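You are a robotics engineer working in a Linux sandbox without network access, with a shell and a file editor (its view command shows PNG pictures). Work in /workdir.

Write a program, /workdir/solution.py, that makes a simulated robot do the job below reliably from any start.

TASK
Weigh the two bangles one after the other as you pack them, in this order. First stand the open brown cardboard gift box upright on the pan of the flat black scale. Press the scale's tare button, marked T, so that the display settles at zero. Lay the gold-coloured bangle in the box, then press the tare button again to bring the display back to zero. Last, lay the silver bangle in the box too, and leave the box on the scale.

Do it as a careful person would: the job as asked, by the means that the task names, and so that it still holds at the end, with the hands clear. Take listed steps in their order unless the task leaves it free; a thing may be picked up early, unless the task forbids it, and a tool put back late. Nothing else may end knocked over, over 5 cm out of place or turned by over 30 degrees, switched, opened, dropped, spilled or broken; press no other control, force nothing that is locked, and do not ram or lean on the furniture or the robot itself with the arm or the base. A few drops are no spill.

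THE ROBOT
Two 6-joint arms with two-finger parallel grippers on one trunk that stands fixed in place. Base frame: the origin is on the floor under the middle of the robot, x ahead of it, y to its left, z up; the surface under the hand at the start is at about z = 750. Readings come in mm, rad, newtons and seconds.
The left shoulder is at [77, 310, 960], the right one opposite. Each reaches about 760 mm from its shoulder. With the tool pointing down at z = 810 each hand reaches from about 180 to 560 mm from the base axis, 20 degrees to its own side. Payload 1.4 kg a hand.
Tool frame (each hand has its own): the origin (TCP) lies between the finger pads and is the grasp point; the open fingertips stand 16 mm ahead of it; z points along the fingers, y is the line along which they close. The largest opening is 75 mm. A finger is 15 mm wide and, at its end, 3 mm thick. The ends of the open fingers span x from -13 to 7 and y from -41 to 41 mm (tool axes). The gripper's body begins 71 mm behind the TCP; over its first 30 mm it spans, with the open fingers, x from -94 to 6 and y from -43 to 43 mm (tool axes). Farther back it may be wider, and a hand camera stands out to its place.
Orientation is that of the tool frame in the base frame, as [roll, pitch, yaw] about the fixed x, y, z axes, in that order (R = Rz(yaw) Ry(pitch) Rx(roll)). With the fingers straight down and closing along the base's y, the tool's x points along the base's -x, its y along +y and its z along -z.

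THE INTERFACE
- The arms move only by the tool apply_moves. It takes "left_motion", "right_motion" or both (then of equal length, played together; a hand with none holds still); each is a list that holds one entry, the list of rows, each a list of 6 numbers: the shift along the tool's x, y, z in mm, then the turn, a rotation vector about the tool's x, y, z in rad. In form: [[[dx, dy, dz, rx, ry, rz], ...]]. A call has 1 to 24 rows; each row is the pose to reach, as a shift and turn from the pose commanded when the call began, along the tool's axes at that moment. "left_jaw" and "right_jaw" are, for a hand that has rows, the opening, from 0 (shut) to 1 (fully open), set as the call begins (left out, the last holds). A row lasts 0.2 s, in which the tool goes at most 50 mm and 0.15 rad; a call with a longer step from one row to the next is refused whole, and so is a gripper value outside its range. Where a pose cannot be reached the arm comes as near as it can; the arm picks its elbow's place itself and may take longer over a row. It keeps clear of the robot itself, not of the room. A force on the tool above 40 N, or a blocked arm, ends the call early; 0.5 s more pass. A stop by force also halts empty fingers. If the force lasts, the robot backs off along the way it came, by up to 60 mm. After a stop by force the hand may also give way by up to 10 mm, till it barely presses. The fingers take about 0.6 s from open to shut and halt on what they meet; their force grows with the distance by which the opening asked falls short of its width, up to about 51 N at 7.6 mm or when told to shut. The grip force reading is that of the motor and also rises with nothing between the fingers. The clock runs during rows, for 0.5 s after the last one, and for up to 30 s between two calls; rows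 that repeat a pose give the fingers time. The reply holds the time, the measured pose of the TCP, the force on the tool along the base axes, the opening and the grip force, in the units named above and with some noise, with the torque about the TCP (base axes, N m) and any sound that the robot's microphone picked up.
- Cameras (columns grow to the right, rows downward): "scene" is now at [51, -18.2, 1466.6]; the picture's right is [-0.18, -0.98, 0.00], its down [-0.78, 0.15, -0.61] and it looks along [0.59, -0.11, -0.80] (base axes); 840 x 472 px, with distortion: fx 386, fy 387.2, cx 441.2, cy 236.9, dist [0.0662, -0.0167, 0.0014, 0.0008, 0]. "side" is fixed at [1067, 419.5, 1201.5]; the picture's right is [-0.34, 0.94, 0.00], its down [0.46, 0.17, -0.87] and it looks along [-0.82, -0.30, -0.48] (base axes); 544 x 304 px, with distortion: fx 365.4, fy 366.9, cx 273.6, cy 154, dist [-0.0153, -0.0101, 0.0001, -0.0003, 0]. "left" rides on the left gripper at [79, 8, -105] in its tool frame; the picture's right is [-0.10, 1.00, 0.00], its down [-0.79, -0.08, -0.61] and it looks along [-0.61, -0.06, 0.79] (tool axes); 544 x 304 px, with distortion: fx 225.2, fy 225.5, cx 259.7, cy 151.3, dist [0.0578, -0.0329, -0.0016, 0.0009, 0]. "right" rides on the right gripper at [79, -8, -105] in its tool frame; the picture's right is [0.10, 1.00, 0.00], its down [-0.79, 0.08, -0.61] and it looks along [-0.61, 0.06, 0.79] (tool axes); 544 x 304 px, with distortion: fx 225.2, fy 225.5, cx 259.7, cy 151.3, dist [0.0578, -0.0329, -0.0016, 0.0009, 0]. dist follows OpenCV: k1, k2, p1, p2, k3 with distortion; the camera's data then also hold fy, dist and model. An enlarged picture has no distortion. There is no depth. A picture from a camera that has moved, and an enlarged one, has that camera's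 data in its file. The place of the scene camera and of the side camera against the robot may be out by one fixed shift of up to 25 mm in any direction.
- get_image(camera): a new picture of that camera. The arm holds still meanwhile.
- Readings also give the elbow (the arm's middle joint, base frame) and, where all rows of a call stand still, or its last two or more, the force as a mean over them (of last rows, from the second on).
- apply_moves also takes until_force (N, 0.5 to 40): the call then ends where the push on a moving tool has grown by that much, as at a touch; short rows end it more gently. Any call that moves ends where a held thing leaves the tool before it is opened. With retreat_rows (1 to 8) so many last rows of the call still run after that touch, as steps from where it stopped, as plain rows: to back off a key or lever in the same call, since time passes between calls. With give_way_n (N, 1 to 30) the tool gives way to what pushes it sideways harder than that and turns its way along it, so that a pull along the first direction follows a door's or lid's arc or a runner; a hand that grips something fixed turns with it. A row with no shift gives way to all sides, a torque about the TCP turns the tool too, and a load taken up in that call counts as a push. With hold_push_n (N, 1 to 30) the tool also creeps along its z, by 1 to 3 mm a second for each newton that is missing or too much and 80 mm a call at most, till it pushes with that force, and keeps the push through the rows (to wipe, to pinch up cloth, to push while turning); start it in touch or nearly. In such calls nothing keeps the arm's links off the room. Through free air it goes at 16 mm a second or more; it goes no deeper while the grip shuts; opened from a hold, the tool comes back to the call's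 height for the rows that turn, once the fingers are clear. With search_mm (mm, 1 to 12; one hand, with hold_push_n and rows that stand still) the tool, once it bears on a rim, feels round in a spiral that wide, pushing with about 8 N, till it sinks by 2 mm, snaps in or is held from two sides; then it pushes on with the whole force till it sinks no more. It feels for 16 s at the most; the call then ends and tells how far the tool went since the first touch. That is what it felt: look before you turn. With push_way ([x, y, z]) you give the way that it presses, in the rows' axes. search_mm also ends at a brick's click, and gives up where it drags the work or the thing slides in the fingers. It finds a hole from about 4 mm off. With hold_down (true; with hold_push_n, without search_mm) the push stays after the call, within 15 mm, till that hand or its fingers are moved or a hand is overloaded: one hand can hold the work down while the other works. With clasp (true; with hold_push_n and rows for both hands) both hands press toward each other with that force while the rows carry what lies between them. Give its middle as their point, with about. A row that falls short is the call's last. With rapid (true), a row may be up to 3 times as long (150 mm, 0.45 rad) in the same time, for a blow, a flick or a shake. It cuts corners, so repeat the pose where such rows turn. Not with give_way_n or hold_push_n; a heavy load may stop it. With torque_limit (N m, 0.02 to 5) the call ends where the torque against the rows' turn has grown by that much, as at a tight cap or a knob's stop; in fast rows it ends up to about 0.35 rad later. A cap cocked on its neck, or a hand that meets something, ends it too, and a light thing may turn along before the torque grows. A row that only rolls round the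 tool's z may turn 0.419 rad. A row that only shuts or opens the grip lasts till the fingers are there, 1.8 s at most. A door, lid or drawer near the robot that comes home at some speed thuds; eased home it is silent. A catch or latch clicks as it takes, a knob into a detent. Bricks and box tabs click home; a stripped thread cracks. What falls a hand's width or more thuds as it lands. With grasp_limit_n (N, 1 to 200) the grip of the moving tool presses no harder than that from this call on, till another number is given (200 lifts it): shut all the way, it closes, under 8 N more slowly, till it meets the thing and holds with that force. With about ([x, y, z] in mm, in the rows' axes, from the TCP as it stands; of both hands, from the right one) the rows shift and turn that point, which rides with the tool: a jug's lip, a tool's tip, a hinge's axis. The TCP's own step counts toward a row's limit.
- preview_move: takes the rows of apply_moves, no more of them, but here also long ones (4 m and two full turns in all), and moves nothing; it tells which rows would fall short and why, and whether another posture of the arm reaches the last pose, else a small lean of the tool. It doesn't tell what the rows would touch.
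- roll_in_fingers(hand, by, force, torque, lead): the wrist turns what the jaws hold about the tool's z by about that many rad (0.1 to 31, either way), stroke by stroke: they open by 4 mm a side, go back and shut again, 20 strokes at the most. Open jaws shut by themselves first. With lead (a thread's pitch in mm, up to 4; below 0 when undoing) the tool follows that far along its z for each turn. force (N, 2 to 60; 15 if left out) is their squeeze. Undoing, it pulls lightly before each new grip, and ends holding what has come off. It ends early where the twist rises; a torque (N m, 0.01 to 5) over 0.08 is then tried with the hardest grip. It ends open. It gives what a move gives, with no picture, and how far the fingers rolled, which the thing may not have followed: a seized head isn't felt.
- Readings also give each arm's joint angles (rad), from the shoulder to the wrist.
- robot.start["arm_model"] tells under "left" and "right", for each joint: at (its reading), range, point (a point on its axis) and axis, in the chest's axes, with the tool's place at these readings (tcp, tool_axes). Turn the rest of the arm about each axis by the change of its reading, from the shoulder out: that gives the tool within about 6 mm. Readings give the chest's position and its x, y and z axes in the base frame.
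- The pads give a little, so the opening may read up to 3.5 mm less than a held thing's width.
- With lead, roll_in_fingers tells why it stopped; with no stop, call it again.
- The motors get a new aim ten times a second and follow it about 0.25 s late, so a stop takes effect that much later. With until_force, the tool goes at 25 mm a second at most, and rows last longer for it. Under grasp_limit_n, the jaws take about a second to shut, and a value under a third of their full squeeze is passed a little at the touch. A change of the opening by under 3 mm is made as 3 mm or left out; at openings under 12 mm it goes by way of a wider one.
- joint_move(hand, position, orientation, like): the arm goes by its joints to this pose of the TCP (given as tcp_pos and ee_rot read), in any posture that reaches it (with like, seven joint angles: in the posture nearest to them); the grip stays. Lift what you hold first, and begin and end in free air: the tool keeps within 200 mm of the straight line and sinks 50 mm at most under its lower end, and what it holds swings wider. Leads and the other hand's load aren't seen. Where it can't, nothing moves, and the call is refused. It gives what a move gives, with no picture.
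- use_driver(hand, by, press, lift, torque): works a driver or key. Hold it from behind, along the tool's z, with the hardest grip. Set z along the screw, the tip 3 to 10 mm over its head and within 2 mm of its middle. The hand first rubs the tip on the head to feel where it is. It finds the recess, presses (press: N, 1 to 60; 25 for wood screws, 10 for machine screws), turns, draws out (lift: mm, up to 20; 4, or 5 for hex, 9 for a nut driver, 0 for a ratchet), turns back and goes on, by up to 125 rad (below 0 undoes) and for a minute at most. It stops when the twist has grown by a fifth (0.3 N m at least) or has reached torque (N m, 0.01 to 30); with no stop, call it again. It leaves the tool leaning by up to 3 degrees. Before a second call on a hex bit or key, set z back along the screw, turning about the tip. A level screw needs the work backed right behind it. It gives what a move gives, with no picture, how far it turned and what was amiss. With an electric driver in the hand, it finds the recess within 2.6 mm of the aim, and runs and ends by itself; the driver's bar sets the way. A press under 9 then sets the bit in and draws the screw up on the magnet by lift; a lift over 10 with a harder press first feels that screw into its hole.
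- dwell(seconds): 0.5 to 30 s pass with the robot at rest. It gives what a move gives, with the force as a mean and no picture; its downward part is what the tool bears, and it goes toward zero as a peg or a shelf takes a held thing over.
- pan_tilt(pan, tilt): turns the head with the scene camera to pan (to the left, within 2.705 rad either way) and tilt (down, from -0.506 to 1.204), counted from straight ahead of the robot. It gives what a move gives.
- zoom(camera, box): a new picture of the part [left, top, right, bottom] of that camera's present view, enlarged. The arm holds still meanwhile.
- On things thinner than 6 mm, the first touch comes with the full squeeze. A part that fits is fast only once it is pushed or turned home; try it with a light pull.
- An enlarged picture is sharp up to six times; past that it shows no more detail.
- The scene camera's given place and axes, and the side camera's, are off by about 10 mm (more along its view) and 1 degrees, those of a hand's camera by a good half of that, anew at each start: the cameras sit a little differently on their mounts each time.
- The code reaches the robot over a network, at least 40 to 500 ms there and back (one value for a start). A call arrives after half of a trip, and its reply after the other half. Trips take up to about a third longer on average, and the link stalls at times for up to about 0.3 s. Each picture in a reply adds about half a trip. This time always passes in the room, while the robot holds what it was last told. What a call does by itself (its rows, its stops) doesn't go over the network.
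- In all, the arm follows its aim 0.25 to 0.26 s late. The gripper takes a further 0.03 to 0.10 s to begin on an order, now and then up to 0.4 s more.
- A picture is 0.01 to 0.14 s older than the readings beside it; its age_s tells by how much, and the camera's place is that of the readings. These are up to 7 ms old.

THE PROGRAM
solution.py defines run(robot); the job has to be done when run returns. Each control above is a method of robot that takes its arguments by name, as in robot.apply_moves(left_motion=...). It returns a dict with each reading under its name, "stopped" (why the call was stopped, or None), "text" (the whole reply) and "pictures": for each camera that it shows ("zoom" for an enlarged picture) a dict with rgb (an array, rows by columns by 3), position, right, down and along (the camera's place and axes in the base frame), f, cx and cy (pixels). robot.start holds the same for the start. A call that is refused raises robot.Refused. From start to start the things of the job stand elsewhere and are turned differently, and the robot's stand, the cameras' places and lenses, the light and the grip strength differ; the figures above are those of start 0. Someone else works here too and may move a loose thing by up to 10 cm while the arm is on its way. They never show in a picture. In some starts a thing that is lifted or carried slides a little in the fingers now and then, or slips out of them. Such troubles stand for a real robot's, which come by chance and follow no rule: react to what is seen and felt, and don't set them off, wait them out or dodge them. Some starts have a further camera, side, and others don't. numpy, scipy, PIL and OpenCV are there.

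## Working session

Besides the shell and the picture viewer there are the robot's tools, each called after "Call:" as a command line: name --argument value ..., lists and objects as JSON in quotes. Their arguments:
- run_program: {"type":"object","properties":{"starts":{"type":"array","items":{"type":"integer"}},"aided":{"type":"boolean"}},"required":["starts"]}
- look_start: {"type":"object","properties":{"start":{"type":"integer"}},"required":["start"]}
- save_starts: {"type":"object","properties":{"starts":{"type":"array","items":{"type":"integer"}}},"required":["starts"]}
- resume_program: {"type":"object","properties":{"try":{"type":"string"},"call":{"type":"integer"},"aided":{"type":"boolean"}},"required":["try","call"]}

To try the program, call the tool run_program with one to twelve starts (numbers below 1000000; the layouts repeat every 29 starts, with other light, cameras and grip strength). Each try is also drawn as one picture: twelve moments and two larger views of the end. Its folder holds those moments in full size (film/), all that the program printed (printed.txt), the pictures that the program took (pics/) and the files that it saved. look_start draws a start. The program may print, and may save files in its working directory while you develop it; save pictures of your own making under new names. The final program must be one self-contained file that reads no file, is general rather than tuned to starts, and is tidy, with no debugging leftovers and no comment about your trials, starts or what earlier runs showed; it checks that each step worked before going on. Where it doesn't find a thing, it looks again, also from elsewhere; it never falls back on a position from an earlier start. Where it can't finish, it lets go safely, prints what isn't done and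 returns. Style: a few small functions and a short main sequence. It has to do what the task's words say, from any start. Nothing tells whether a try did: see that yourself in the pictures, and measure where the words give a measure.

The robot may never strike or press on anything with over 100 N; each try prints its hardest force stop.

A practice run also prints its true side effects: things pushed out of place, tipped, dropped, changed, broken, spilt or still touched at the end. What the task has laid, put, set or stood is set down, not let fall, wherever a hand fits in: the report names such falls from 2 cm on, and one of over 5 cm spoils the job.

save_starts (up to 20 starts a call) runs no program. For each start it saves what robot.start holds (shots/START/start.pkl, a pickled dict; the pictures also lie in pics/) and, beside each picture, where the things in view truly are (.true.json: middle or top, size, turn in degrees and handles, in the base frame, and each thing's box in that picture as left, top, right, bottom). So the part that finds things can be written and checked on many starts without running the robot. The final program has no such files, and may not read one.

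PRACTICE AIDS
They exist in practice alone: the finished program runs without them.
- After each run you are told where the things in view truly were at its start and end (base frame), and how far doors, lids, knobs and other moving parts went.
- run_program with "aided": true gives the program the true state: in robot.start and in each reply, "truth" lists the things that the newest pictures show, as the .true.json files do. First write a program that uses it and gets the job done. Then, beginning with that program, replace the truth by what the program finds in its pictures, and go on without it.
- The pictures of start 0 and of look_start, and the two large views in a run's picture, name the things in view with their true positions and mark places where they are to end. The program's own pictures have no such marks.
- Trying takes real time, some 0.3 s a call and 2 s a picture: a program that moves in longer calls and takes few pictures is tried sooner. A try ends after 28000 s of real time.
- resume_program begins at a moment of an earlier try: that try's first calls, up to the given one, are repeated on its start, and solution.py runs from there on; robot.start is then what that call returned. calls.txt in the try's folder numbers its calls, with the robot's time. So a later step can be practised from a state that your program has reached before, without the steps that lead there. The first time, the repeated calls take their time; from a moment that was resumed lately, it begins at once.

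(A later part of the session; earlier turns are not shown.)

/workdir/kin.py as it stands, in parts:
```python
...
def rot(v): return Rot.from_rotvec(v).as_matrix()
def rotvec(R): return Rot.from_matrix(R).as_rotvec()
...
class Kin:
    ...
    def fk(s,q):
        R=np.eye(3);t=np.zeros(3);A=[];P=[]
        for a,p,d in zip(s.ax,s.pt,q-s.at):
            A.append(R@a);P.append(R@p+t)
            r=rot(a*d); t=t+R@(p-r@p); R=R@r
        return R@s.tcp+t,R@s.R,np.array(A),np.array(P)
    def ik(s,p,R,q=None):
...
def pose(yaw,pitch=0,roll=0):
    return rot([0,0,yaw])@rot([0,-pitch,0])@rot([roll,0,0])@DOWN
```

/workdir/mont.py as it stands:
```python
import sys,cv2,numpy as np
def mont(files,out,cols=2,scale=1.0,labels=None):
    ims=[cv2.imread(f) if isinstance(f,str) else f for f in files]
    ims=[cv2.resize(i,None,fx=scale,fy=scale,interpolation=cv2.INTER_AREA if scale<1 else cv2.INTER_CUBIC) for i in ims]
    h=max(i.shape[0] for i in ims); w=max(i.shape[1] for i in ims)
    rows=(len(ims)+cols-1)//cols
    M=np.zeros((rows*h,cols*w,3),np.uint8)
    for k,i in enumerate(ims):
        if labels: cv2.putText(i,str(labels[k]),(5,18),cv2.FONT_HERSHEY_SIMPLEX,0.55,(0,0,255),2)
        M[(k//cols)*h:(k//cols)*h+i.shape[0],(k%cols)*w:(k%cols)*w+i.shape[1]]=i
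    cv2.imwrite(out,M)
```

```bash
cd /workdir; cat > base.py <<'E'
import pickle, time, cv2
LOG=[]
class Arm(Kin):
    def __init__(s,robot,side):
        super().__init__(robot.start,side)
        s.robot=robot; s.side=side; s.take(robot.start)
        s.cp,s.cR=s.p.copy(),s.Rm.copy()
        s.base=s.pt[0].copy()
    def take(s,r):
        s.r=r
        s.p=np.array(r[s.side+'_tcp_pos']); s.Rm=Rot.from_euler('xyz',r[s.side+'_ee_rot']).as_matrix()
        s.q=np.array(r[s.side+'_joint angles'])[J]; s.f=np.array(r[s.side+'_force']); s.w=r[s.side+'_width']
    def play(s,poses,jaw=None,**kw):
        for i in range(0,len(poses),24):
            part=poses[i:i+24]
            rows=[[float(v) for v in np.r_[s.cR.T@(p-s.cp),rotvec(s.cR.T@R)]] for p,R in part]
            a={s.side+'_motion':[rows]}
            if jaw is not None: a[s.side+'_jaw']=jaw
            r=s.robot.apply_moves(**a,**kw); s.take(r)
            s.cp,s.cR=part[-1]
            if r['stopped']:
                print('STOP',r['stopped']); s.cp,s.cR=s.p.copy(),s.Rm.copy(); break
        print(s.side,'cmd',s.cp.round(1),'err',(s.p-s.cp).round(1),np.degrees(rotvec(s.Rm@s.cR.T)).round(1),'f',s.f,'w',s.w,'t',r['clock'],list(r['pictures']))
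        return r
    def line(s,p,R=None,step=30,**kw):
        p=np.array(p,float); R=s.cR if R is None else R
        w=rotvec(R@s.cR.T)
        n=int(max(np.linalg.norm(p-s.cp)/step,np.linalg.norm(w)/0.12))+1
        return s.play([(s.cp+(p-s.cp)*k/n,rot(w*k/n)@s.cR) for k in range(1,n+1)],**kw)
    def swing(s,p,R,**kw):
        p=np.array(p,float)
        q0,_=s.ik(s.cp,s.cR,s.q); q1,e=s.ik(p,R,s.seed(p))
        assert e<1,(p,e)
        n=1
        while True:
            P=[s.fk(q0+(q1-q0)*k/n)[:2] for k in range(n+1)]
            if all(np.linalg.norm(a[0]-b[0])<40 and np.linalg.norm(rotvec(a[1].T@b[1]))<.12 for a,b in zip(P,P[1:])): break
            n+=1
        return s.play(P[1:],**kw)
    def az(s,p): return np.arctan2(p[1]-s.base[1],p[0]-s.base[0])
    def seed(s,p): return np.array([s.az(p)*s.ax[0][2],.6,1.3,1,1.57,0])
    def polar(s,a,r,z): return np.array([s.base[0]+r*np.cos(a),s.base[1]+r*np.sin(a),z])
def project(c,P):
    d=np.atleast_2d(P)-c['position']; x=d@c['right']/(d@c['along']); y=d@c['down']/(d@c['along'])
    if c.get('dist') is not None:
        k1,k2,p1,p2,k3=c['dist']; r2=x*x+y*y; g=1+k1*r2+k2*r2*r2+k3*r2**3
        x,y=x*g+2*p1*x*y+p2*(r2+2*x*x),y*g+p1*(r2+2*y*y)+2*p2*x*y
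    return np.c_[c['f']*x+c['cx'],c.get('fy',c['f'])*y+c['cy']]
def keep(tag,r):
    LOG.append((tag,r))
def dump():
    pickle.dump(LOG,open('log.pkl','wb'))
def truth(r,name,key='centre'):
    T=r['truth']; T=T['things'] if isinstance(T,dict) else T
    for t in T:
        if t['name']==name and key in t: return t
E
cat > e1.py <<'E'
def run(robot):
    L,R=Arm(robot,'left'),Arm(robot,'right')
    keep('start',robot.start)
    for a,sg in ((L,1),(R,-1)):
        an=sg*1.2
        r=a.swing(a.polar(an,230,1000),pose(an))
    print(r['text'])
    r=robot.pan_tilt(pan=0.0,tilt=0.95); print(list(r['pictures']))
    r=robot.get_image(camera='scene'); keep('scene',r); sc=r['pictures']['scene']
    T={n:np.array(truth(r,n)['centre']) for n in('gift box','kitchen scale','brass bangle','silver bangle','kitchen scale tare button')}
    for n,p in T.items():
        u,v=project(sc,p)[0]; h=70 if n=='kitchen scale' else 40
        z=robot.zoom(camera='scene',box=[int(u-h*1.4),int(v-h),int(u+h*1.4),int(v+h)]); keep('z '+n,z)
        print({k:(v if k!='rgb' else v.shape) for k,v in z['pictures']['zoom'].items()})
    b=T['brass bangle']; an=R.az(b)
    R.swing(b+[0,0,170],pose(an)); keep('ring170',robot.get_image(camera='right'))
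    R.line(b+[0,0,70],pose(an,.3)); keep('ring70',robot.get_image(camera='right'))
    keep('ring70z',robot.zoom(camera='right',box=[130,20,400,220]))
    keep('ring70full',robot.zoom(camera='right',box=[0,0,544,304]))
    R.line(b+[0,0,70],jaw=0.3); keep('j.3',robot.zoom(camera='right',box=[130,60,400,260]))
    R.line(b+[0,0,70],jaw=0.0); R.line(R.cp); keep('j0',robot.zoom(camera='right',box=[130,60,400,260]))
    for d in ([2,0,0],[2,0,0],[2,0,0],[-2,0,0],[-2,0,0],[-2,0,0],[0,2,0],[0,2,0],[0,2,0],[0,-2,0],[0,-2,0],[0,-2,0],[0,0,2],[0,0,2],[0,0,2],[0,0,-2],[0,0,-2],[0,0,-2]):
        R.line(R.cp+d)
    R.line([400,-100,950],pose(0),jaw=.4)
    L.swing([400,130,960],pose(-1.57,.75))
    keep('fingA',robot.get_image(camera='left')); keep('fingAz',robot.zoom(camera='left',box=[120,20,420,220]))
    R.line([400,-100,950],pose(1.57))
    keep('fingB',robot.get_image(camera='left')); keep('fingBz',robot.zoom(camera='left',box=[120,20,420,220]))
    keep('scene2',robot.get_image(camera='scene'))
    keep('side',robot.zoom(camera='side',box=[100,0,400,200]))
    dump()
E
cat kin.py base.py e1.py > solution.py
```

```text
(no output)
```

Call:
run_program --starts '[0]' --aided true

```text
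start 0: the program crashed; ended at 7 s after 4 calls; force stops 0; side effects: none; picture: runs/003_start0/film.png
truly, at the start (base frame, mm): gift box middle [696.0, 194.0, 764.0], turned -31.0 degrees; kitchen scale pan top [550.0, -55.0, 768.0], turned -135.0 degrees; kitchen scale tare button middle [438.0, -21.0, 769.0], slid to -0.0 (shut 0.0, open 2.0); brass bangle middle [393.0, -107.0, 752.0], turned -142.0 degrees; gift box top [696.0, 194.0, 751.0], turned -31.0 degrees; silver bangle middle [400.0, -262.0, 752.0], turned -135.0 degrees; pliers middle [595.0, -294.0, 758.0], turned -65.0 degrees; teaspoon middle [488.0, -417.0, 757.0], turned -50.0 degrees; kitchen scale middle [537.0, -42.0, 759.0], turned -135.0 degrees; ruler middle [580.0, -410.0, 751.0], turned -43.0 degrees
truly, at the end (base frame, mm): gift box middle [696.0, 194.0, 764.0], turned -31.0 degrees; kitchen scale pan top [550.0, -55.0, 768.0], turned -135.0 degrees; kitchen scale tare button middle [438.0, -21.0, 769.0], slid to -0.0 (shut 0.0, open 2.0); brass bangle middle [393.0, -107.0, 752.0], turned -142.0 degrees; gift box top [696.0, 194.0, 751.0], turned -31.0 degrees; silver bangle middle [400.0, -262.0, 752.0], turned -135.0 degrees; teaspoon middle [488.0, -417.0, 757.0], turned -50.0 degrees
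truly, parts that move: kitchen scale tare button slides from 0 (shut) to 2 (open) mm: -0 at the start, -0 to -0 on the way, -0 at the end
left cmd [ 143.2  514.4 1000. ] err [3.5 0.3 0.1] [ 0.3  0.1 -0.5] f [1.6 4.7 2.7] w 75.1 t 2.6 []
right cmd [ 143.2 -514.4 1000. ] err [-1.8 -2.9 -0.2] [-0.1  0.2 -0.1] f [ 1.6 -3.9  1.2] w 75.1 t 5.4 []
clock: 5.4
left_tcp_pos: [146.0, 514.8, 1000.2]
left_ee_rot: [3.138, 0.004, -1.948]
left_force: [0.6, 2.4, 0.9]
left_moment: [0.05, -0.01, 0.01]
left_width: 75.1
left_grasp_force: 0.1
left_joint angles: [-1.189, 0.01, 0.0, 1.735, 1.393, 1.574, 0.005]
left_elbow: [69.1, 321.1, 1224.0]
right_tcp_pos: [141.4, -517.3, 999.8]
right_ee_rot: [-3.138, 0.0, 1.939]
right_force: [1.6, -3.9, 1.2]
right_moment: [-0.06, 0.04, -0.05]
right_width: 75.1
right_grasp_force: 0.0
right_joint angles: [-1.208, 0.016, 0.0, 1.733, 1.393, 1.574, -0.005]
right_elbow: [69.0, -323.0, 1224.1]
right joints allow a turn about the tool's z of: [2.094, -2.094]
chest position: [-0.1, 0.0, 959.9]
chest axes: [[1.0, 0.0, 0.0], [0.0, 1.0, 0.0], [0.0, 0.0, 1.0]]
head pan, tilt: [-0.185, 0.92]
[]
Traceback (most recent call last):
  File "solution.py", line 97, in run
    T={n:np.array(truth(r,n)['centre']) for n in('gift box','kitchen scale','brass bangle','silver bangle','kitchen scale tare button')}
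                  ~~~~~~~~~~^^^^^^^^^^
TypeError: 'NoneType' object is not subscriptable
```

View /workdir/runs/003_start0/film.png

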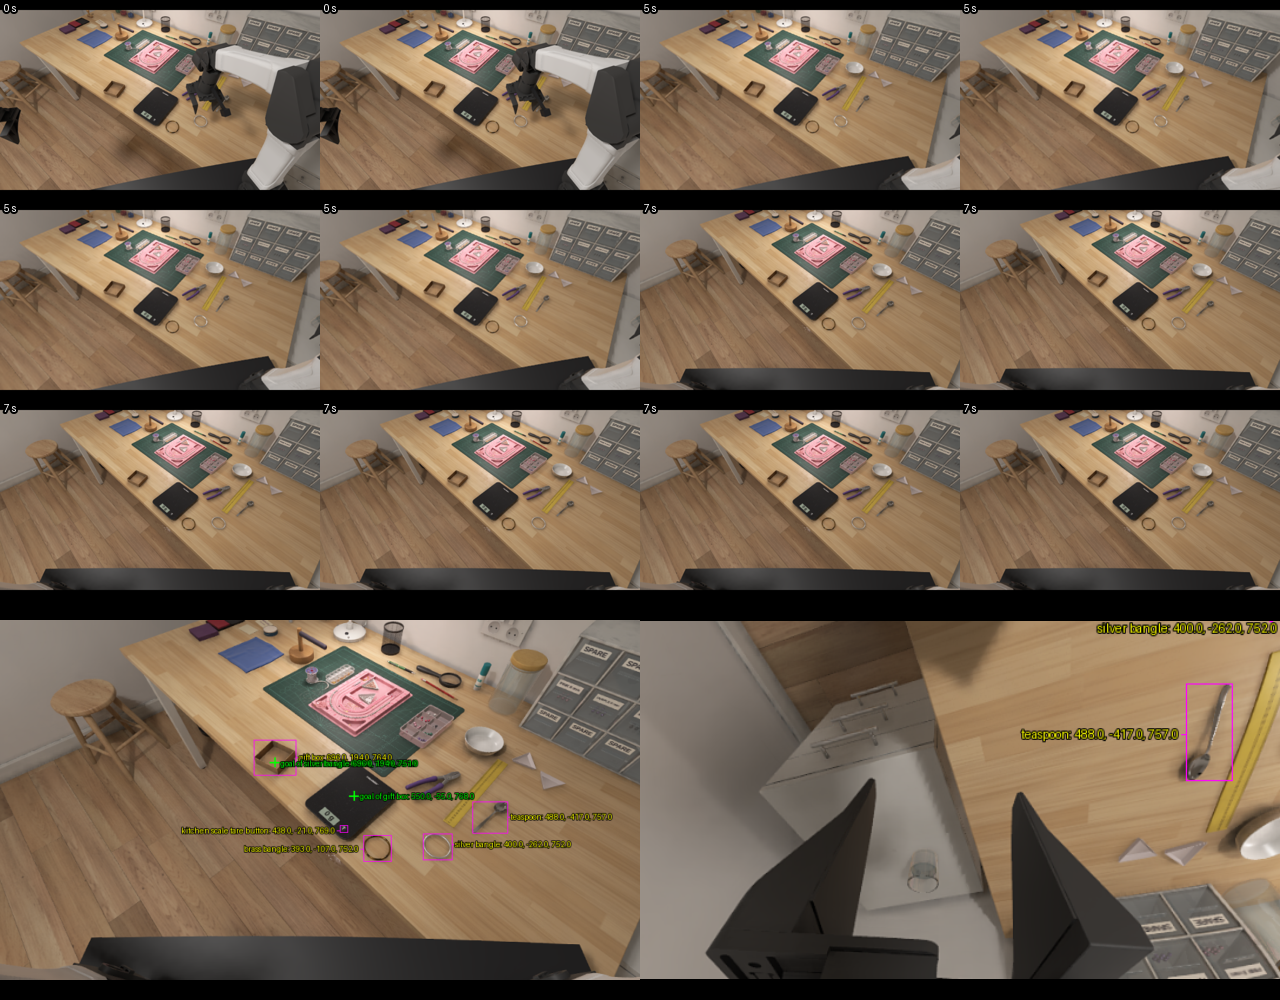

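```bash
cd /workdir; sed -i "s/T={n:np.array(truth(r,n)\['centre'\])/T={n:np.array((truth(r,n) or truth(robot.start,n))['centre'])/" e1.py; cat kin.py base.py e1.py > solution.py
```

```text
(no output)
```

Call:
run_program --starts '[0]' --aided true

```text
start 0: the program ran to its end; ended at 44 s after 47 calls; force stops 0; side effects: none; picture: runs/004_start0/film.png
truly, at the start (base frame, mm): gift box middle [696.0, 194.0, 764.0], turned -31.0 degrees; kitchen scale pan top [550.0, -55.0, 768.0], turned -135.0 degrees; kitchen scale tare button middle [438.0, -21.0, 769.0], slid to -0.0 (shut 0.0, open 2.0); brass bangle middle [393.0, -107.0, 752.0], turned -142.0 degrees; gift box top [696.0, 194.0, 751.0], turned -31.0 degrees; silver bangle middle [400.0, -262.0, 752.0], turned -135.0 degrees; pliers middle [595.0, -294.0, 758.0], turned -65.0 degrees; teaspoon middle [488.0, -417.0, 757.0], turned -50.0 degrees; kitchen scale middle [537.0, -42.0, 759.0], turned -135.0 degrees; ruler middle [580.0, -410.0, 751.0], turned -43.0 degrees
truly, at the end (base frame, mm): gift box middle [696.0, 194.0, 764.0], turned -31.0 degrees; kitchen scale pan top [550.0, -55.0, 768.0], turned -135.0 degrees; kitchen scale tare button middle [438.0, -21.0, 769.0], slid to -0.0 (shut 0.0, open 2.0); brass bangle middle [393.0, -107.0, 752.0], turned -142.0 degrees; gift box top [696.0, 194.0, 751.0], turned -31.0 degrees; silver bangle middle [400.0, -262.0, 752.0], turned -135.0 degrees; kitchen scale middle [537.0, -42.0, 759.0], turned -135.0 degrees; pliers middle [595.0, -294.0, 758.0], turned -65.0 degrees; teaspoon middle [488.0, -417.0, 757.0], turned -50.0 degrees; ruler middle [580.0, -410.0, 751.0], turned -43.0 degrees
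truly, parts that move: kitchen scale tare button slides from 0 (shut) to 2 (open) mm: -0 at the start, -0 to -0 on the way, -0 at the end
] [-0.3  0.5  0.2] f [ 4.9  2.1 -1. ] w 75.1 t 13.5 []
right cmd [ 393. -107.  822.] err [-1.4 -2.3 -3.6] [-0.4  0.5  0.2] f [ 2.9  1.2 -1.6] w 22.6 t 15.2 []
right cmd [ 393. -107.  822.] err [-1.2 -2.3 -3. ] [-0.3  0.4  0.2] f [ 4.2  3.1 -0.6] w 0.0 t 16.4 []
right cmd [ 393. -107.  822.] err [-1.2 -2.3 -3. ] [-0.3  0.4  0.2] f [ 4.1  0.5 -0.6] w 0.0 t 17.2 []
right cmd [ 395. -107.  822.] err [-3.1 -2.3 -3. ] [-0.3  0.4  0.2] f [-0.4 -1.1  0.1] w 0.0 t 18.2 []
right cmd [ 397. -107.  822.] err [-1.9 -0.6 -0.8] [-0.  -0.   0.1] f [-3.4 -1.6 -0.2] w 0.0 t 19.0 []
right cmd [ 399. -107.  822.] err [-0.9  0.5  1.2] [ 0.2 -0.4  0. ] f [-5.3 -2.6  0.8] w 0.0 t 19.8 []
right cmd [ 397. -107.  822.] err [1.  0.5 1.4] [ 0.2 -0.4  0.1] f [-0.2  0.2  0.5] w 0.0 t 20.6 []
right cmd [ 395. -107.  822.] err [2.4 1.3 1.2] [ 0.2 -0.3  0.2] f [1.3 1.  0.9] w 0.0 t 21.4 []
right cmd [ 393. -107.  822.] err [2.6 0.3 0. ] [ 0.  -0.1  0.2] f [2.6 0.7 0.3] w 0.0 t 22.2 []
right cmd [ 393. -105.  822.] err [ 2.1 -0.9 -0.4] [ 0.  -0.1  0.1] f [ 1.5 -0.1 -0.2] w 0.0 t 23.1 []
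right cmd [ 393. -103.  822.] err [ 1.2 -1.4 -0.3] [ 0.1 -0.1  0.2] f [-1.7 -0.5 -0.6] w 0.0 t 23.9 []
right cmd [ 393. -101.  822.] err [-0.3 -0.9 -0.2] [ 0.2 -0.   0.2] f [-3.1 -2.7  0.2] w 0.0 t 24.7 []
right cmd [ 393. -103.  822.] err [ 0.1  0.4 -0.2] [ 0.2 -0.   0.1] f [-0.8 -0.4  0.7] w 0.0 t 25.5 []
right cmd [ 393. -105.  822.] err [ 0.9  1.4 -0.1] [ 0.2 -0.  -0. ] f [1.2 0.6 0.7] w 0.0 t 26.3 []
right cmd [ 393. -107.  822.] err [ 1.5  2.1 -0.2] [ 0.1 -0.1  0.1] f [ 2.4  2.8 -0.4] w 0.0 t 27.1 []
right cmd [ 393. -107.  824.] err [ 1.2  1.9 -2.1] [ 0.1  0.  -0.1] f [ 5.6  4.1 -1.2] w 0.0 t 27.9 []
right cmd [ 393. -107.  826.] err [-0.2  1.3 -3.3] [-0.1  0.3  0.1] f [ 4.5  2.7 -1.7] w 0.0 t 28.7 []
right cmd [ 393. -107.  828.] err [-0.7  1.  -4.5] [-0.1  0.3 -0.1] f [ 2.9  2.5 -1.6] w 0.0 t 29.6 []
right cmd [ 393. -107.  826.] err [-0.8  1.2 -2.5] [-0.1  0.3  0.1] f [ 2.7  2.2 -1.2] w 0.0 t 30.4 []
right cmd [ 393. -107.  824.] err [-0.6  1.1 -0.7] [-0.1  0.3  0.1] f [ 0.8  1.3 -0.2] w 0.0 t 31.2 []
right cmd [ 393. -107.  822.] err [-0.8  1.3  0.6] [-0.   0.2  0.1] f [ 1.6  1.6 -0.4] w 0.0 t 32.0 []
right cmd [ 400. -100.  950.] err [0.3 1.1 0.5] [-0.1 -0.7  0.4] f [1.2 1.5 0.6] w 29.9 t 33.8 []
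left cmd [400. 130. 960.] err [-0.1  1.6  2.2] [ 0.3 -0.3  0.6] f [-4.1  0.  -0.7] w 75.1 t 39.5 []
right cmd [ 400. -100.  950.] err [ 1.1 -1.  -3.4] [-0.3  0.3 -0.8] f [6.  4.6 0.2] w 29.9 t 43.2 []
```

```bash
cd /workdir; head -12 runs/004_start0/printed.txt | cut -c1-600; grep -a "position'" runs/004_start0/printed.txt | cut -c1-700 | head -2; ls runs/004_start0 runs/004_start0/pics | tr '\n' ' '; python3 -c "
from mont import *
import pickle
L=dict(pickle.load(open('runs/004_start0/log.pkl','rb')))
im=lambda k:cv2.cvtColor(list(L[k]['pictures'].values())[0]['rgb'],cv2.COLOR_RGB2BGR)
for k in L: print(k,im(k).shape)
ks=['z gift box','z kitchen scale','z brass bangle','z silver bangle']
mont([im(k) for k in ks],'v/a.png',2,1,ks)
ks=['ring170','ring70','ring70z','ring70full','j.3','j0']
mont([im(k) for k in ks],'v/b.png',2,1,ks)
ks=['fingAz','fingBz','scene2','side']
mont([im(k) for k in ks],'v/c.png',2,1,ks)
"
```

```text
left cmd [ 143.2  514.4 1000. ] err [3.5 0.3 0.1] [ 0.3  0.1 -0.5] f [1.6 4.7 2.7] w 75.1 t 2.6 []
right cmd [ 143.2 -514.4 1000. ] err [-1.4 -2.5 -0.5] [-0.3  0.1 -0. ] f [ 1.9 -4.8  1.8] w 75.1 t 5.4 []
clock: 5.4
left_tcp_pos: [146.0, 514.8, 1000.2]
left_ee_rot: [3.138, 0.004, -1.948]
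left_force: [0.7, 2.3, 0.9]
left_moment: [0.05, -0.01, 0.01]
left_width: 75.1
left_grasp_force: 0.1
left_joint angles: [-1.189, 0.01, 0.0, 1.735, 1.393, 1.574, 0.005]
left_elbow: [69.1, 321.1, 1224.0]
right_tcp_pos: [141.8, -516.9, 999.5]
{'position': array([ 5.0100e+01, -2.0000e-01,  1.4637e+03]), 'right': array([-0.0016, -1.    ,  0.    ]), 'down': array([-0.8132,  0.0013, -0.582 ]), 'along': array([ 0.582 , -0.0009, -0.8132]), 'f': 2304.6, 'cx': 895.8, 'cy': 527.6, 'age_s': 0.024, 'rgb': (475, 840, 3)}
{'position': array([ 5.0100e+01, -2.0000e-01,  1.4637e+03]), 'right': array([-0.0016, -1.    ,  0.    ]), 'down': array([-0.8132,  0.0013, -0.582 ]), 'along': array([ 0.582 , -0.0009, -0.8132]), 'f': 1315.8, 'cx': 360.3, 'cy': 216.6, 'age_s': 0.041, 'rgb': (475, 840, 3)}
runs/004_start0: calls.txt film film.png log.pkl pics printed.txt solution.py  runs/004_start0/pics: 000_left.json 000_left.png 000_right.json 000_right.png 000_scene.json 000_scene.png 000_side.json 000_side.png 005_scene.json 005_scene.png 006_zoom.json 006_zoom.png 007_zoom.json 007_zoom.png 008_zoom.json 008_zoom.png 009_zoom.json 009_zoom.png 010_zoom.json 010_zoom.png 013_right.json 013_right.png 015_right.json 015_right.png 016_zoom.json 016_zoom.png 017_zoom.json 017_zoom.png 019_zoom.json 019_zoom.png 023_zoom.json 023_zoom.png 048_left.json 048_left.png 049_zoom.json 049_zoom.png 051_left.json 051_left.png 052_zoom.json 052_zoom.png 053_scene.json 053_scene.png 054_zoom.json 054_zoom.png start (472, 840, 3)
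scene (472, 840, 3)
z gift box (475, 840, 3)
z kitchen scale (475, 840, 3)
z brass bangle (475, 840, 3)
z silver bangle (475, 840, 3)
z kitchen scale tare button (475, 840, 3)
ring170 (304, 544, 3)
ring70 (304, 544, 3)
ring70z (307, 544, 3)
ring70full (307, 544, 3)
j.3 (307, 544, 3)
j0 (307, 544, 3)
fingA (304, 544, 3)
fingAz (307, 544, 3)
fingB (304, 544, 3)
fingBz (307, 544, 3)
scene2 (472, 840, 3)
side (307, 544, 3)
```

View /workdir/v/a.png

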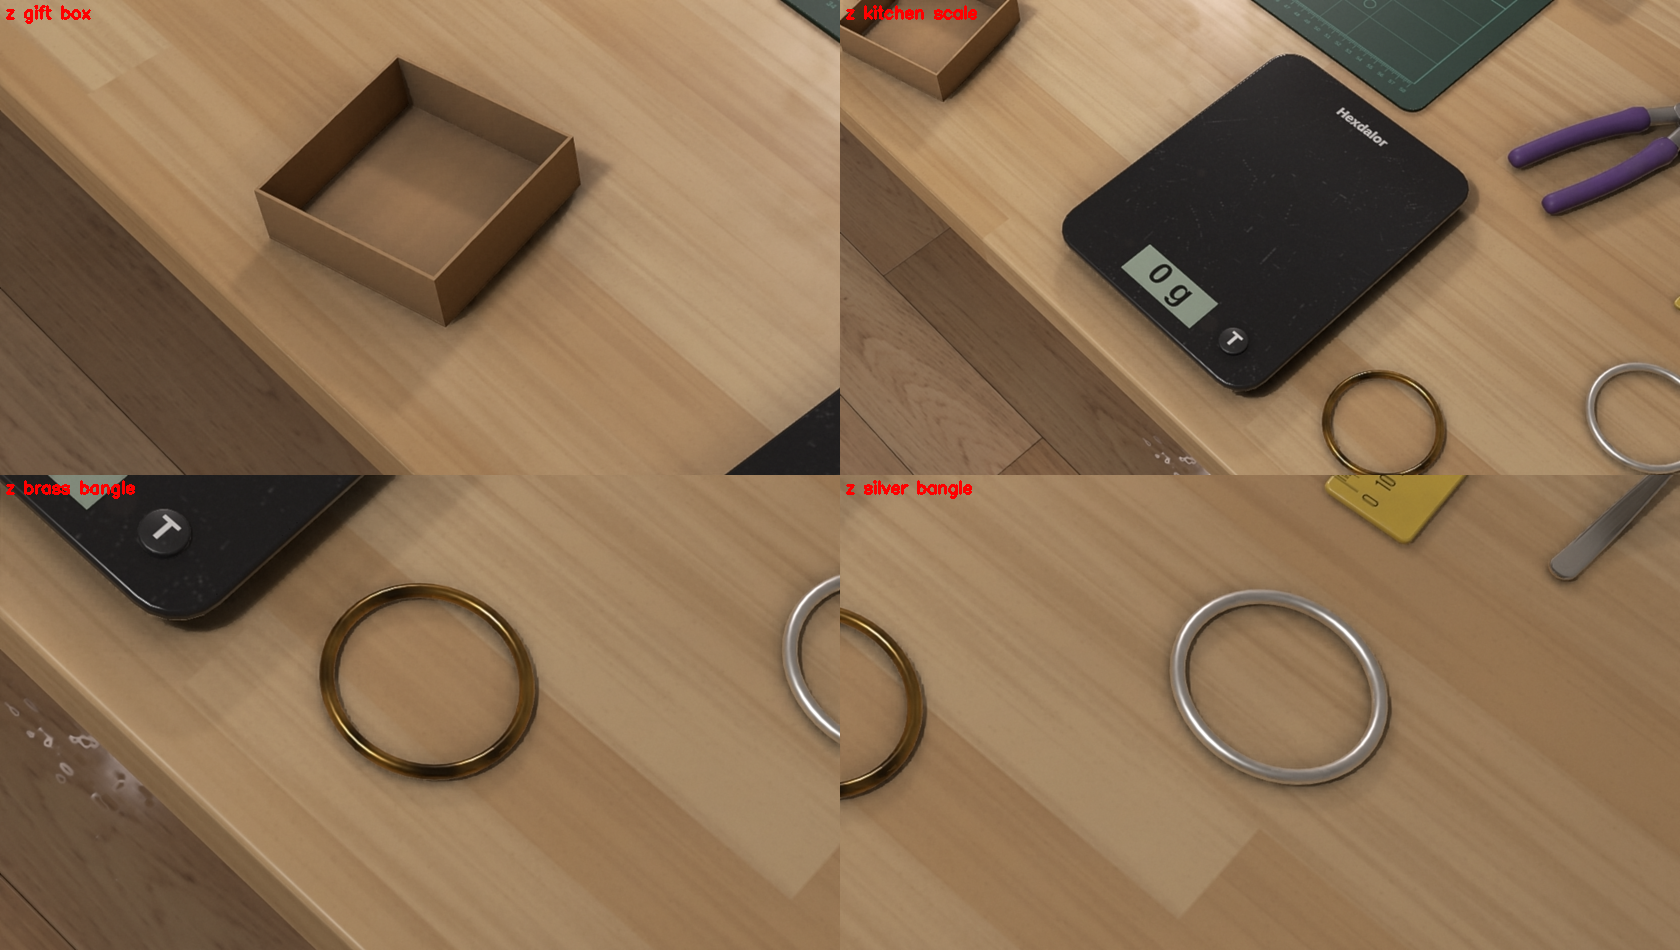

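View /workdir/v/b.png

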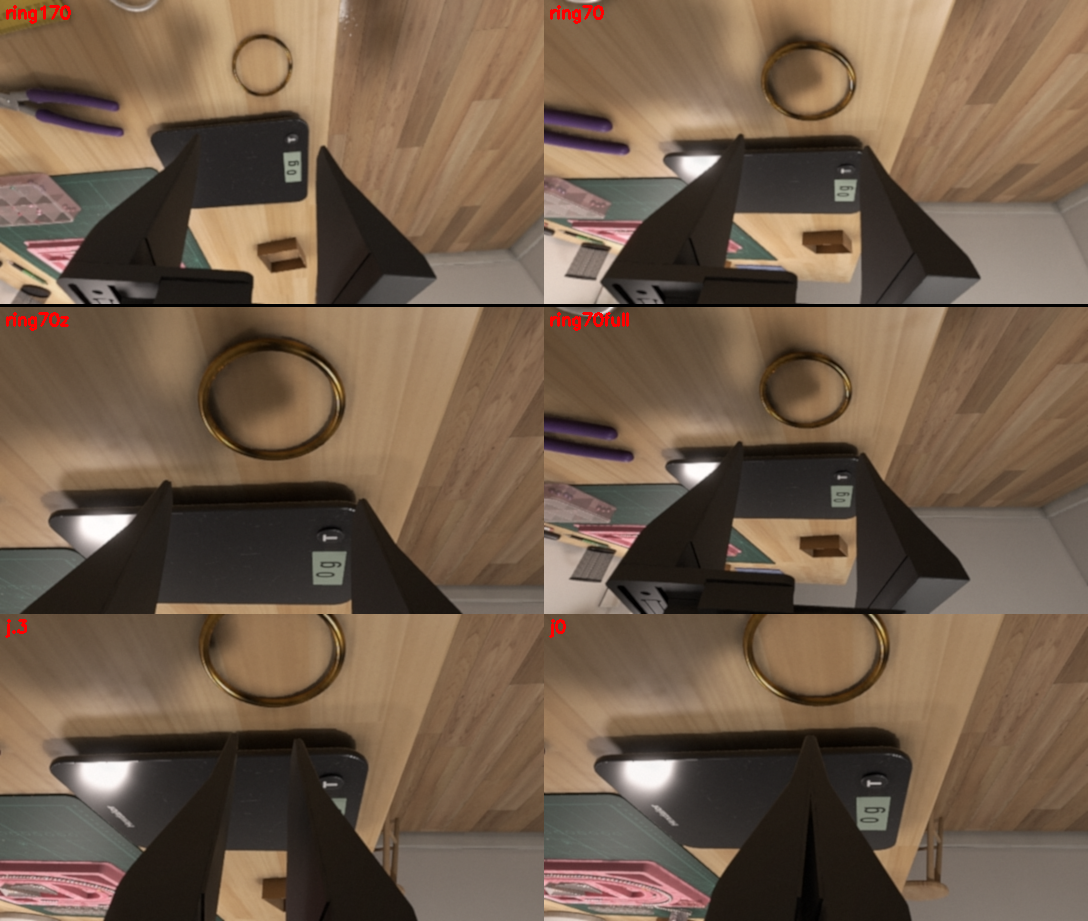

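View /workdir/v/c.png

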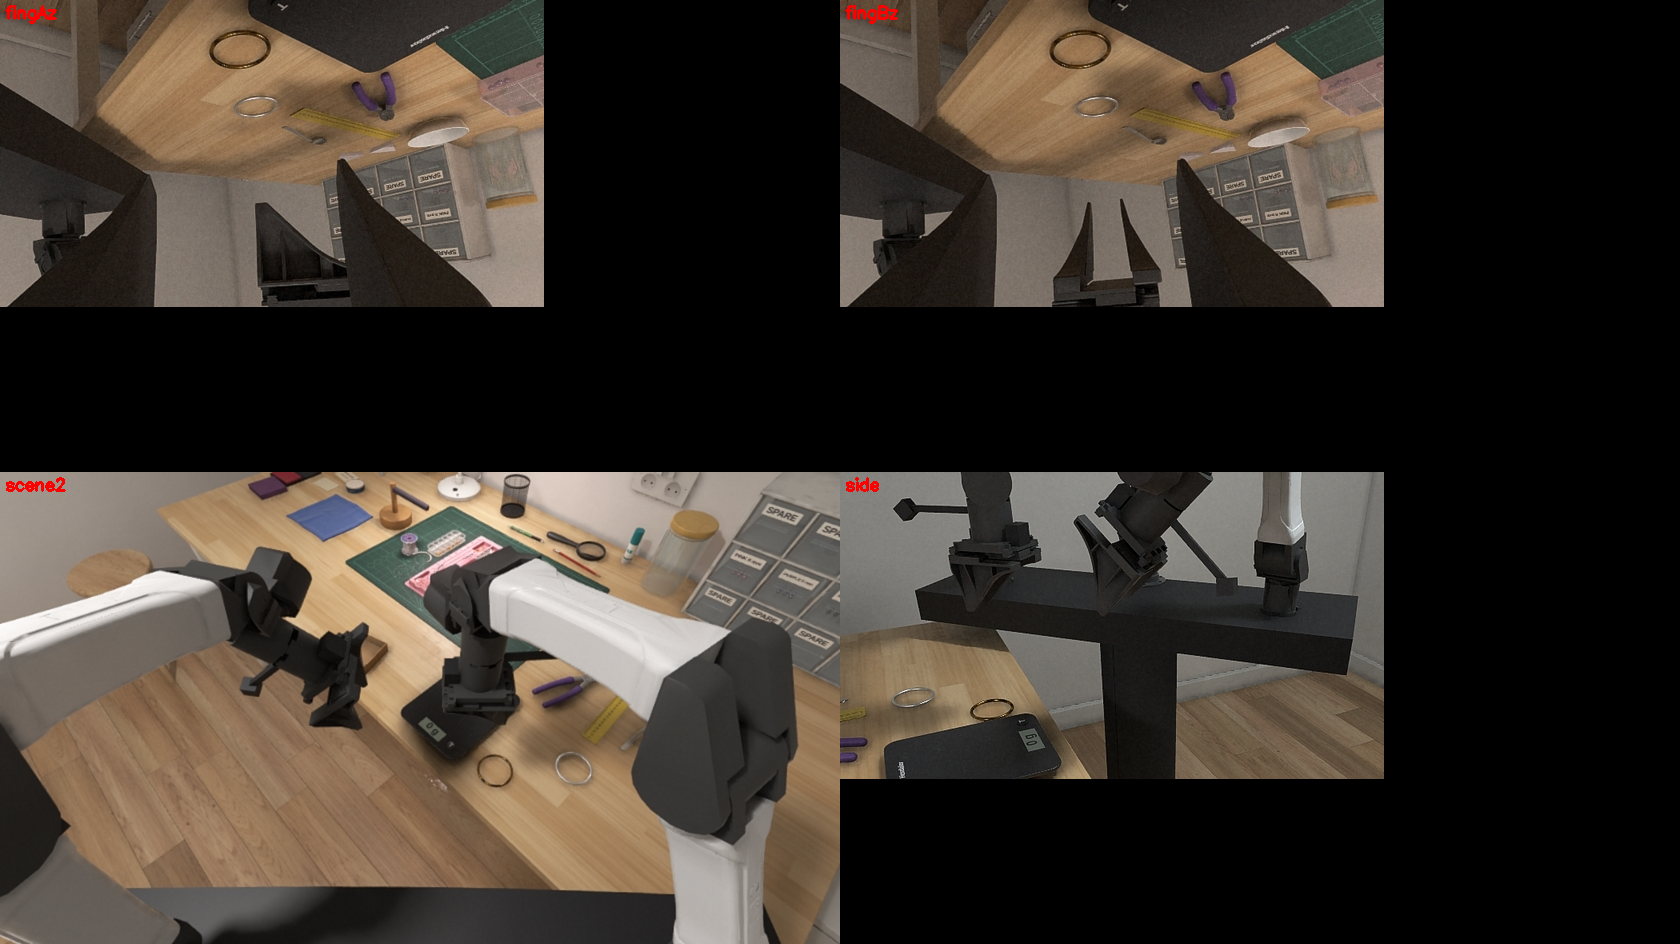

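```bash
cd /workdir; sed -i "s/^        print(s.side,'cmd'/        if VERB: print(s.side,'cmd'/; s/^LOG=\[\]/LOG=[]; VERB=False/" base.py; cat > e2.py <<'E'
def run(robot):
    rng=np.random.default_rng(int(abs(robot.start['left_tcp_pos'][0])*10))
    L,R=Arm(robot,'left'),Arm(robot,'right')
    keep('start',robot.start)
    def park(a):
        an=1.2*np.sign(a.base[1])
        if a.cp[2]<900: a.swing(a.polar(a.az(a.cp),min(450,np.linalg.norm((a.cp-a.base)[:2])),930),pose(a.az(a.cp),.2))
        a.swing(a.polar(an,230,1000),pose(an))
    park(L);park(R)
    for a in (L,R):
        keep('fing '+a.side,robot.zoom(camera=a.side,box=[160,95,360,208]))
    robot.pan_tilt(pan=0.25,tilt=0.95)
    r=robot.zoom(camera='scene',box=[0,0,840,472]); keep('scene',r); sc=r['pictures']['zoom']
    r2=robot.get_image(camera='scene'); sc=r2['pictures']['scene']; keep('scene raw',r2)
    T={n:np.array((truth(r2,n) or truth(robot.start,n))['centre']) for n in('gift box','brass bangle','silver bangle','kitchen scale tare button')}
    T['pan']=np.array((truth(r2,'kitchen scale pan','top') or truth(robot.start,'kitchen scale pan','top'))['top'])
    for n,p in T.items():
        if 'tare' in n: continue
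        u,v=project(sc,p)[0]; h=70 if n=='pan' else 40
        keep('z '+n,robot.zoom(camera='scene',box=[int(max(0,u-h*1.4)),int(max(0,v-h)),int(min(840,u+h*1.4)),int(min(472,v+h))]))
    for a in (L,R):
        names=['gift box']*3+['pan']*2+['kitchen scale tare button']*2 if a is L else ['brass bangle']*2+['silver bangle']*2+['kitchen scale tare button']*3+['pan']*2
        if T['pan'][1]>200: names=names+['brass bangle','silver bangle'] if a is L else names[:4]
        first=True
        for n in names:
            for k in range(200):
                Rr=rot(rng.normal(0,.1,3)*[1,1,0])@pose(a.az(T[n])+rng.uniform(-1.7,1.7),rng.uniform(-.1,.1+k*.005))
                d=rng.uniform(60,110+k)
                p=T[n]-Rr[:,2]*d-Rr[:,0]*rng.uniform(-10-k*.5,10)
                if p[2]<830 or p[0]<260: continue
                q,e=a.ik(p,Rr,a.seed(p))
                if e<.5 and q[2]>.55 and abs(q[5])<1.9: break
            else: continue
            if first: a.swing(a.polar(a.az(p),330,960),pose(a.az(p)))
            else: a.swing(a.polar(a.az(a.cp),min(450,np.linalg.norm((a.cp-a.base)[:2])),910),pose(a.az(a.cp),.2))
            first=False
            a.swing(p,Rr,jaw=float(rng.choice([1,1,.4])))
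            r=robot.zoom(camera=a.side,box=[60,0,460,225]); keep(a.side+' '+n,r)
        park(a)
    dump()
E
cat kin.py base.py e2.py > solution.py
```

```text
(no output)
```

Call:
run_program --starts '[1,5,7,12,20,23]' --aided true

```text
start 1: the program ran to its end; ended at 108 s after 63 calls; force stops 0; side effects: none; picture: runs/005_start1/film.png
truly, at the start (base frame, mm): gift box middle [722.0, 319.0, 764.0], turned 10.0 degrees; kitchen scale pan top [515.0, 51.0, 768.0], turned -135.0 degrees; kitchen scale tare button middle [402.0, 86.0, 769.0], slid to -0.0 (shut 0.0, open 2.0); brass bangle middle [243.0, -64.0, 752.0], turned -52.0 degrees; gift box top [722.0, 319.0, 751.0], turned 10.0 degrees; silver bangle middle [401.0, -121.0, 752.0], turned -136.0 degrees; kitchen scale middle [502.0, 64.0, 759.0], turned -135.0 degrees; pliers middle [559.0, -188.0, 758.0], turned -65.0 degrees; teaspoon middle [453.0, -311.0, 757.0], turned -50.0 degrees; ruler middle [545.0, -304.0, 751.0], turned -43.0 degrees
truly, at the end (base frame, mm): gift box middle [722.0, 319.0, 764.0], turned 10.0 degrees; kitchen scale pan top [515.0, 51.0, 768.0], turned -135.0 degrees; kitchen scale tare button middle [402.0, 86.0, 769.0], slid to -0.0 (shut 0.0, open 2.0); brass bangle middle [243.0, -64.0, 752.0], turned -52.0 degrees; gift box top [722.0, 319.0, 751.0], turned 10.0 degrees; silver bangle middle [401.0, -121.0, 752.0], turned -136.0 degrees; teaspoon middle [453.0, -311.0, 757.0], turned -50.0 degrees
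truly, parts that move: kitchen scale tare button slides from 0 (shut) to 2 (open) mm: -0 at the start, -0 to -0 on the way, -0 at the end; bead organiser lid turns from 0 (shut) to 110 (open) degrees: -0 at the start, -0 to -0 on the way, -0 at the end

start 5: the program ran to its end; ended at 108 s after 63 calls; force stops 0; side effects: none; picture: runs/005_start5/film.png
truly, at the start (base frame, mm): gift box middle [612.0, 165.0, 764.0], turned -43.0 degrees; kitchen scale pan top [585.0, -20.0, 768.0], turned -135.0 degrees; kitchen scale tare button middle [473.0, 15.0, 769.0], slid to -0.0 (shut 0.0, open 2.0); brass bangle middle [360.0, -234.0, 752.0], turned 126.0 degrees; gift box top [612.0, 165.0, 751.0], turned -43.0 degrees; silver bangle middle [453.0, -117.0, 752.0], turned 17.0 degrees; kitchen scale middle [573.0, -7.0, 759.0], turned -135.0 degrees; pliers middle [630.0, -259.0, 758.0], turned -65.0 degrees; teaspoon middle [523.0, -382.0, 757.0], turned -50.0 degrees; ruler middle [615.0, -375.0, 751.0], turned -43.0 degrees
truly, at the end (base frame, mm): gift box middle [612.0, 165.0, 764.0], turned -43.0 degrees; kitchen scale pan top [585.0, -20.0, 768.0], turned -135.0 degrees; kitchen scale tare button middle [473.0, 15.0, 769.0], slid to -0.0 (shut 0.0, open 2.0); brass bangle middle [360.0, -234.0, 752.0], turned 126.0 degrees; gift box top [612.0, 165.0, 751.0], turned -43.0 degrees; silver bangle middle [453.0, -117.0, 752.0], turned 17.0 degrees
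truly, parts that move: kitchen scale tare button slides from 0 (shut) to 2 (open) mm: -0 at the start, -0 to -0 on the way, -0 at the end; bead organiser lid turns from 0 (shut) to 110 (open) degrees: -0 at the start, -0 to -0 on the way, -0 at the end

start 7: the program ran to its end; ended at 114 s after 63 calls; force stops 0; side effects: none; picture: runs/005_start7/film.png
truly, at the start (base frame, mm): gift box middle [649.0, 51.0, 764.0], turned -34.0 degrees; kitchen scale pan top [479.0, -55.0, 768.0], turned -135.0 degrees; kitchen scale tare button middle [367.0, -21.0, 769.0], slid to -0.0 (shut 0.0, open 2.0); brass bangle middle [240.0, -233.0, 752.0], turned -72.0 degrees; gift box top [649.0, 51.0, 751.0], turned -34.0 degrees; silver bangle middle [349.0, -122.0, 752.0], turned -46.0 degrees; pliers middle [524.0, -294.0, 758.0], turned -65.0 degrees; kitchen scale middle [467.0, -42.0, 759.0], turned -135.0 degrees; teaspoon middle [417.0, -417.0, 757.0], turned -50.0 degrees; ruler middle [509.0, -410.0, 751.0], turned -43.0 degrees
truly, at the end (base frame, mm): gift box middle [649.0, 51.0, 764.0], turned -34.0 degrees; kitchen scale pan top [479.0, -55.0, 768.0], turned -135.0 degrees; kitchen scale tare button middle [367.0, -21.0, 769.0], slid to -0.0 (shut 0.0, open 2.0); brass bangle middle [240.0, -233.0, 752.0], turned -72.0 degrees; gift box top [649.0, 51.0, 751.0], turned -34.0 degrees; silver bangle middle [349.0, -122.0, 752.0], turned -46.0 degrees; teaspoon middle [417.0, -417.0, 757.0], turned -50.0 degrees
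truly, parts that move: kitchen scale tare button slides from 0 (shut) to 2 (open) mm: -0 at the start, -0 to -0 on the way, -0 at the end; bead organiser lid turns from 0 (shut) to 110 (open) degrees: -0 at the start, -0 to -0 on the way, -0 at the end

start 12: the program ran to its end; ended at 95 s after 63 calls; force stops 0; side effects: none; picture: runs/005_start12/film.png
truly, at the start (base frame, mm): gift box middle [706.0, 93.0, 764.0], turned -148.0 degrees; kitchen scale pan top [479.0, -55.0, 768.0], turned -135.0 degrees; kitchen scale tare button middle [367.0, -21.0, 769.0], slid to -0.0 (shut 0.0, open 2.0); brass bangle middle [233.0, -205.0, 752.0], turned -60.0 degrees; gift box top [706.0, 93.0, 751.0], turned -148.0 degrees; silver bangle middle [327.0, -146.0, 752.0], turned 157.0 degrees; kitchen scale middle [467.0, -42.0, 759.0], turned -135.0 degrees; pliers middle [524.0, -294.0, 758.0], turned -65.0 degrees; teaspoon middle [417.0, -417.0, 757.0], turned -50.0 degrees; ruler middle [509.0, -410.0, 751.0], turned -43.0 degrees
truly, at the end (base frame, mm): gift box middle [706.0, 93.0, 764.0], turned -148.0 degrees; kitchen scale pan top [479.0, -55.0, 768.0], turned -135.0 degrees; kitchen scale tare button middle [367.0, -21.0, 769.0], slid to -0.0 (shut 0.0, open 2.0); brass bangle middle [233.0, -205.0, 752.0], turned -60.0 degrees; gift box top [706.0, 93.0, 751.0], turned -148.0 degrees; silver bangle middle [327.0, -146.0, 752.0], turned 157.0 degrees; teaspoon middle [417.0, -417.0, 757.0], turned -50.0 degrees
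truly, parts that move: kitchen scale tare button slides from 0 (shut) to 2 (open) mm: -0 at the start, -0 to -0 on the way, -0 at the end; 4 mm gold ring lid turns from 0 (shut) to 105 (open) degrees: -0 at the start, -0 to -0 on the way, -0 at the end; bead organiser lid turns from 0 (shut) to 110 (open) degrees: -0 at the start, -0 to -0 on the way, -0 at the end

start 20: the program ran to its end; ended at 95 s after 49 calls; force stops 0; side effects: none; picture: runs/005_start20/film.png
truly, at the start (base frame, mm): gift box middle [266.0, 611.0, 764.0], turned 15.0 degrees; kitchen scale pan top [328.0, 350.0, 768.0], turned -90.0 degrees; kitchen scale tare button middle [224.0, 295.0, 769.0], slid to -0.0 (shut 0.0, open 2.0); brass bangle middle [217.0, 63.0, 752.0], turned 159.0 degrees; gift box top [266.0, 611.0, 751.0], turned 15.0 degrees; silver bangle middle [328.0, 74.0, 752.0], turned 105.0 degrees; kitchen scale middle [310.0, 350.0, 759.0], turned -90.0 degrees; teaspoon middle [540.0, 50.0, 757.0], turned -5.0 degrees; pliers middle [528.0, 212.0, 758.0], turned -20.0 degrees; rose pendant middle [530.0, 715.0, 769.0], turned -90.0 degrees; ruler middle [600.0, 120.0, 751.0], turned 2.0 degrees
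truly, at the end (base frame, mm): gift box middle [266.0, 611.0, 764.0], turned 15.0 degrees; kitchen scale pan top [328.0, 350.0, 768.0], turned -90.0 degrees; kitchen scale tare button middle [224.0, 295.0, 769.0], slid to -0.0 (shut 0.0, open 2.0); brass bangle middle [217.0, 63.0, 752.0], turned 159.0 degrees; gift box top [266.0, 611.0, 751.0], turned 15.0 degrees; silver bangle middle [328.0, 74.0, 752.0], turned 105.0 degrees; kitchen scale middle [310.0, 350.0, 759.0], turned -90.0 degrees
truly, parts that move: kitchen scale tare button slides from 0 (shut) to 2 (open) mm: -0 at the start, -0 to -0 on the way, -0 at the end; 4 mm gold ring lid turns from 0 (shut) to 105 (open) degrees: -0 at the start, -0 to -0 on the way, -0 at the end; 4 mm silver ring lid turns from 0 (shut) to 105 (open) degrees: -0 at the start, -0 to -0 on the way, -0 at the end; 5 mm gold ring lid turns from 0 (shut) to 105 (open) degrees: -0 at the start, -0 to -0 on the way, -0 at the end; bead organiser lid turns from 0 (shut) to 110 (open) degrees: -0 at the start, -0 to -0 on the way, -0 at the end

start 23: the program ran to its end; ended at 102 s after 63 calls; force stops 0; side effects: none; picture: runs/005_start23/film.png
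truly, at the start (base frame, mm): gift box middle [776.0, 182.0, 764.0], turned -162.0 degrees; kitchen scale pan top [585.0, -20.0, 768.0], turned -135.0 degrees; kitchen scale tare button middle [473.0, 15.0, 769.0], slid to -0.0 (shut 0.0, open 2.0); brass bangle middle [357.0, -88.0, 752.0], turned -96.0 degrees; gift box top [776.0, 182.0, 751.0], turned -162.0 degrees; silver bangle middle [441.0, -237.0, 752.0], turned -64.0 degrees; kitchen scale middle [573.0, -7.0, 759.0], turned -135.0 degrees; pliers middle [630.0, -259.0, 758.0], turned -65.0 degrees; teaspoon middle [523.0, -382.0, 757.0], turned -50.0 degrees; ruler middle [615.0, -375.0, 751.0], turned -43.0 degrees
truly, at the end (base frame, mm): gift box middle [776.0, 182.0, 764.0], turned -162.0 degrees; kitchen scale pan top [585.0, -20.0, 768.0], turned -135.0 degrees; kitchen scale tare button middle [473.0, 15.0, 769.0], slid to -0.0 (shut 0.0, open 2.0); brass bangle middle [357.0, -88.0, 752.0], turned -96.0 degrees; gift box top [776.0, 182.0, 751.0], turned -162.0 degrees; silver bangle middle [441.0, -237.0, 752.0], turned -64.0 degrees
truly, parts that move: kitchen scale tare button slides from 0 (shut) to 2 (open) mm: -0 at the start, -0 to -0 on the way, -0 at the end; bead organiser lid turns from 0 (shut) to 110 (open) degrees: -0 at the start, -0 to -0 on the way, -0 at the end
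```

```bash
cd /workdir; cat > dat.py <<'E'
import pickle,json,glob,cv2,numpy as np
from mont import mont
def load(run): return pickle.load(open(f'runs/{run}/log.pkl','rb'))
def pic(r): return list(r['pictures'].values())[0]
def bgr(r): return cv2.cvtColor(pic(r)['rgb'],cv2.COLOR_RGB2BGR)
def things(start):
    T={}
    for f in glob.glob(f'shots/{start%29}/pics/*.true.json'):
        for t in json.load(open(f))['things']:
            if 'centre' in t: T[t['name']]=t
    return T
E
python3 -c "
from dat import *
ims=[];lab=[]
for s,idx in ((1,(10,13,17,20)),(5,(9,14,18,22)),(12,(10,15,19,24)),(23,(9,12,17,21))):
    L=load(f'005_start{s}')
    for i in idx: ims.append(bgr(L[i][1])); lab.append(f'{s}/{i} '+L[i][0])
mont(ims,'v/a.png',4,0.8,lab)
ims=[];lab=[]
for s in (1,5,7,12,20,23):
    L=load(f'005_start{s}')
    for i in (1,2): ims.append(bgr(L[i][1])); lab.append(f'{s}/{i} '+L[i][0])
mont(ims,'v/b.png',4,0.7,lab)
"
```

```text
(no output)
```

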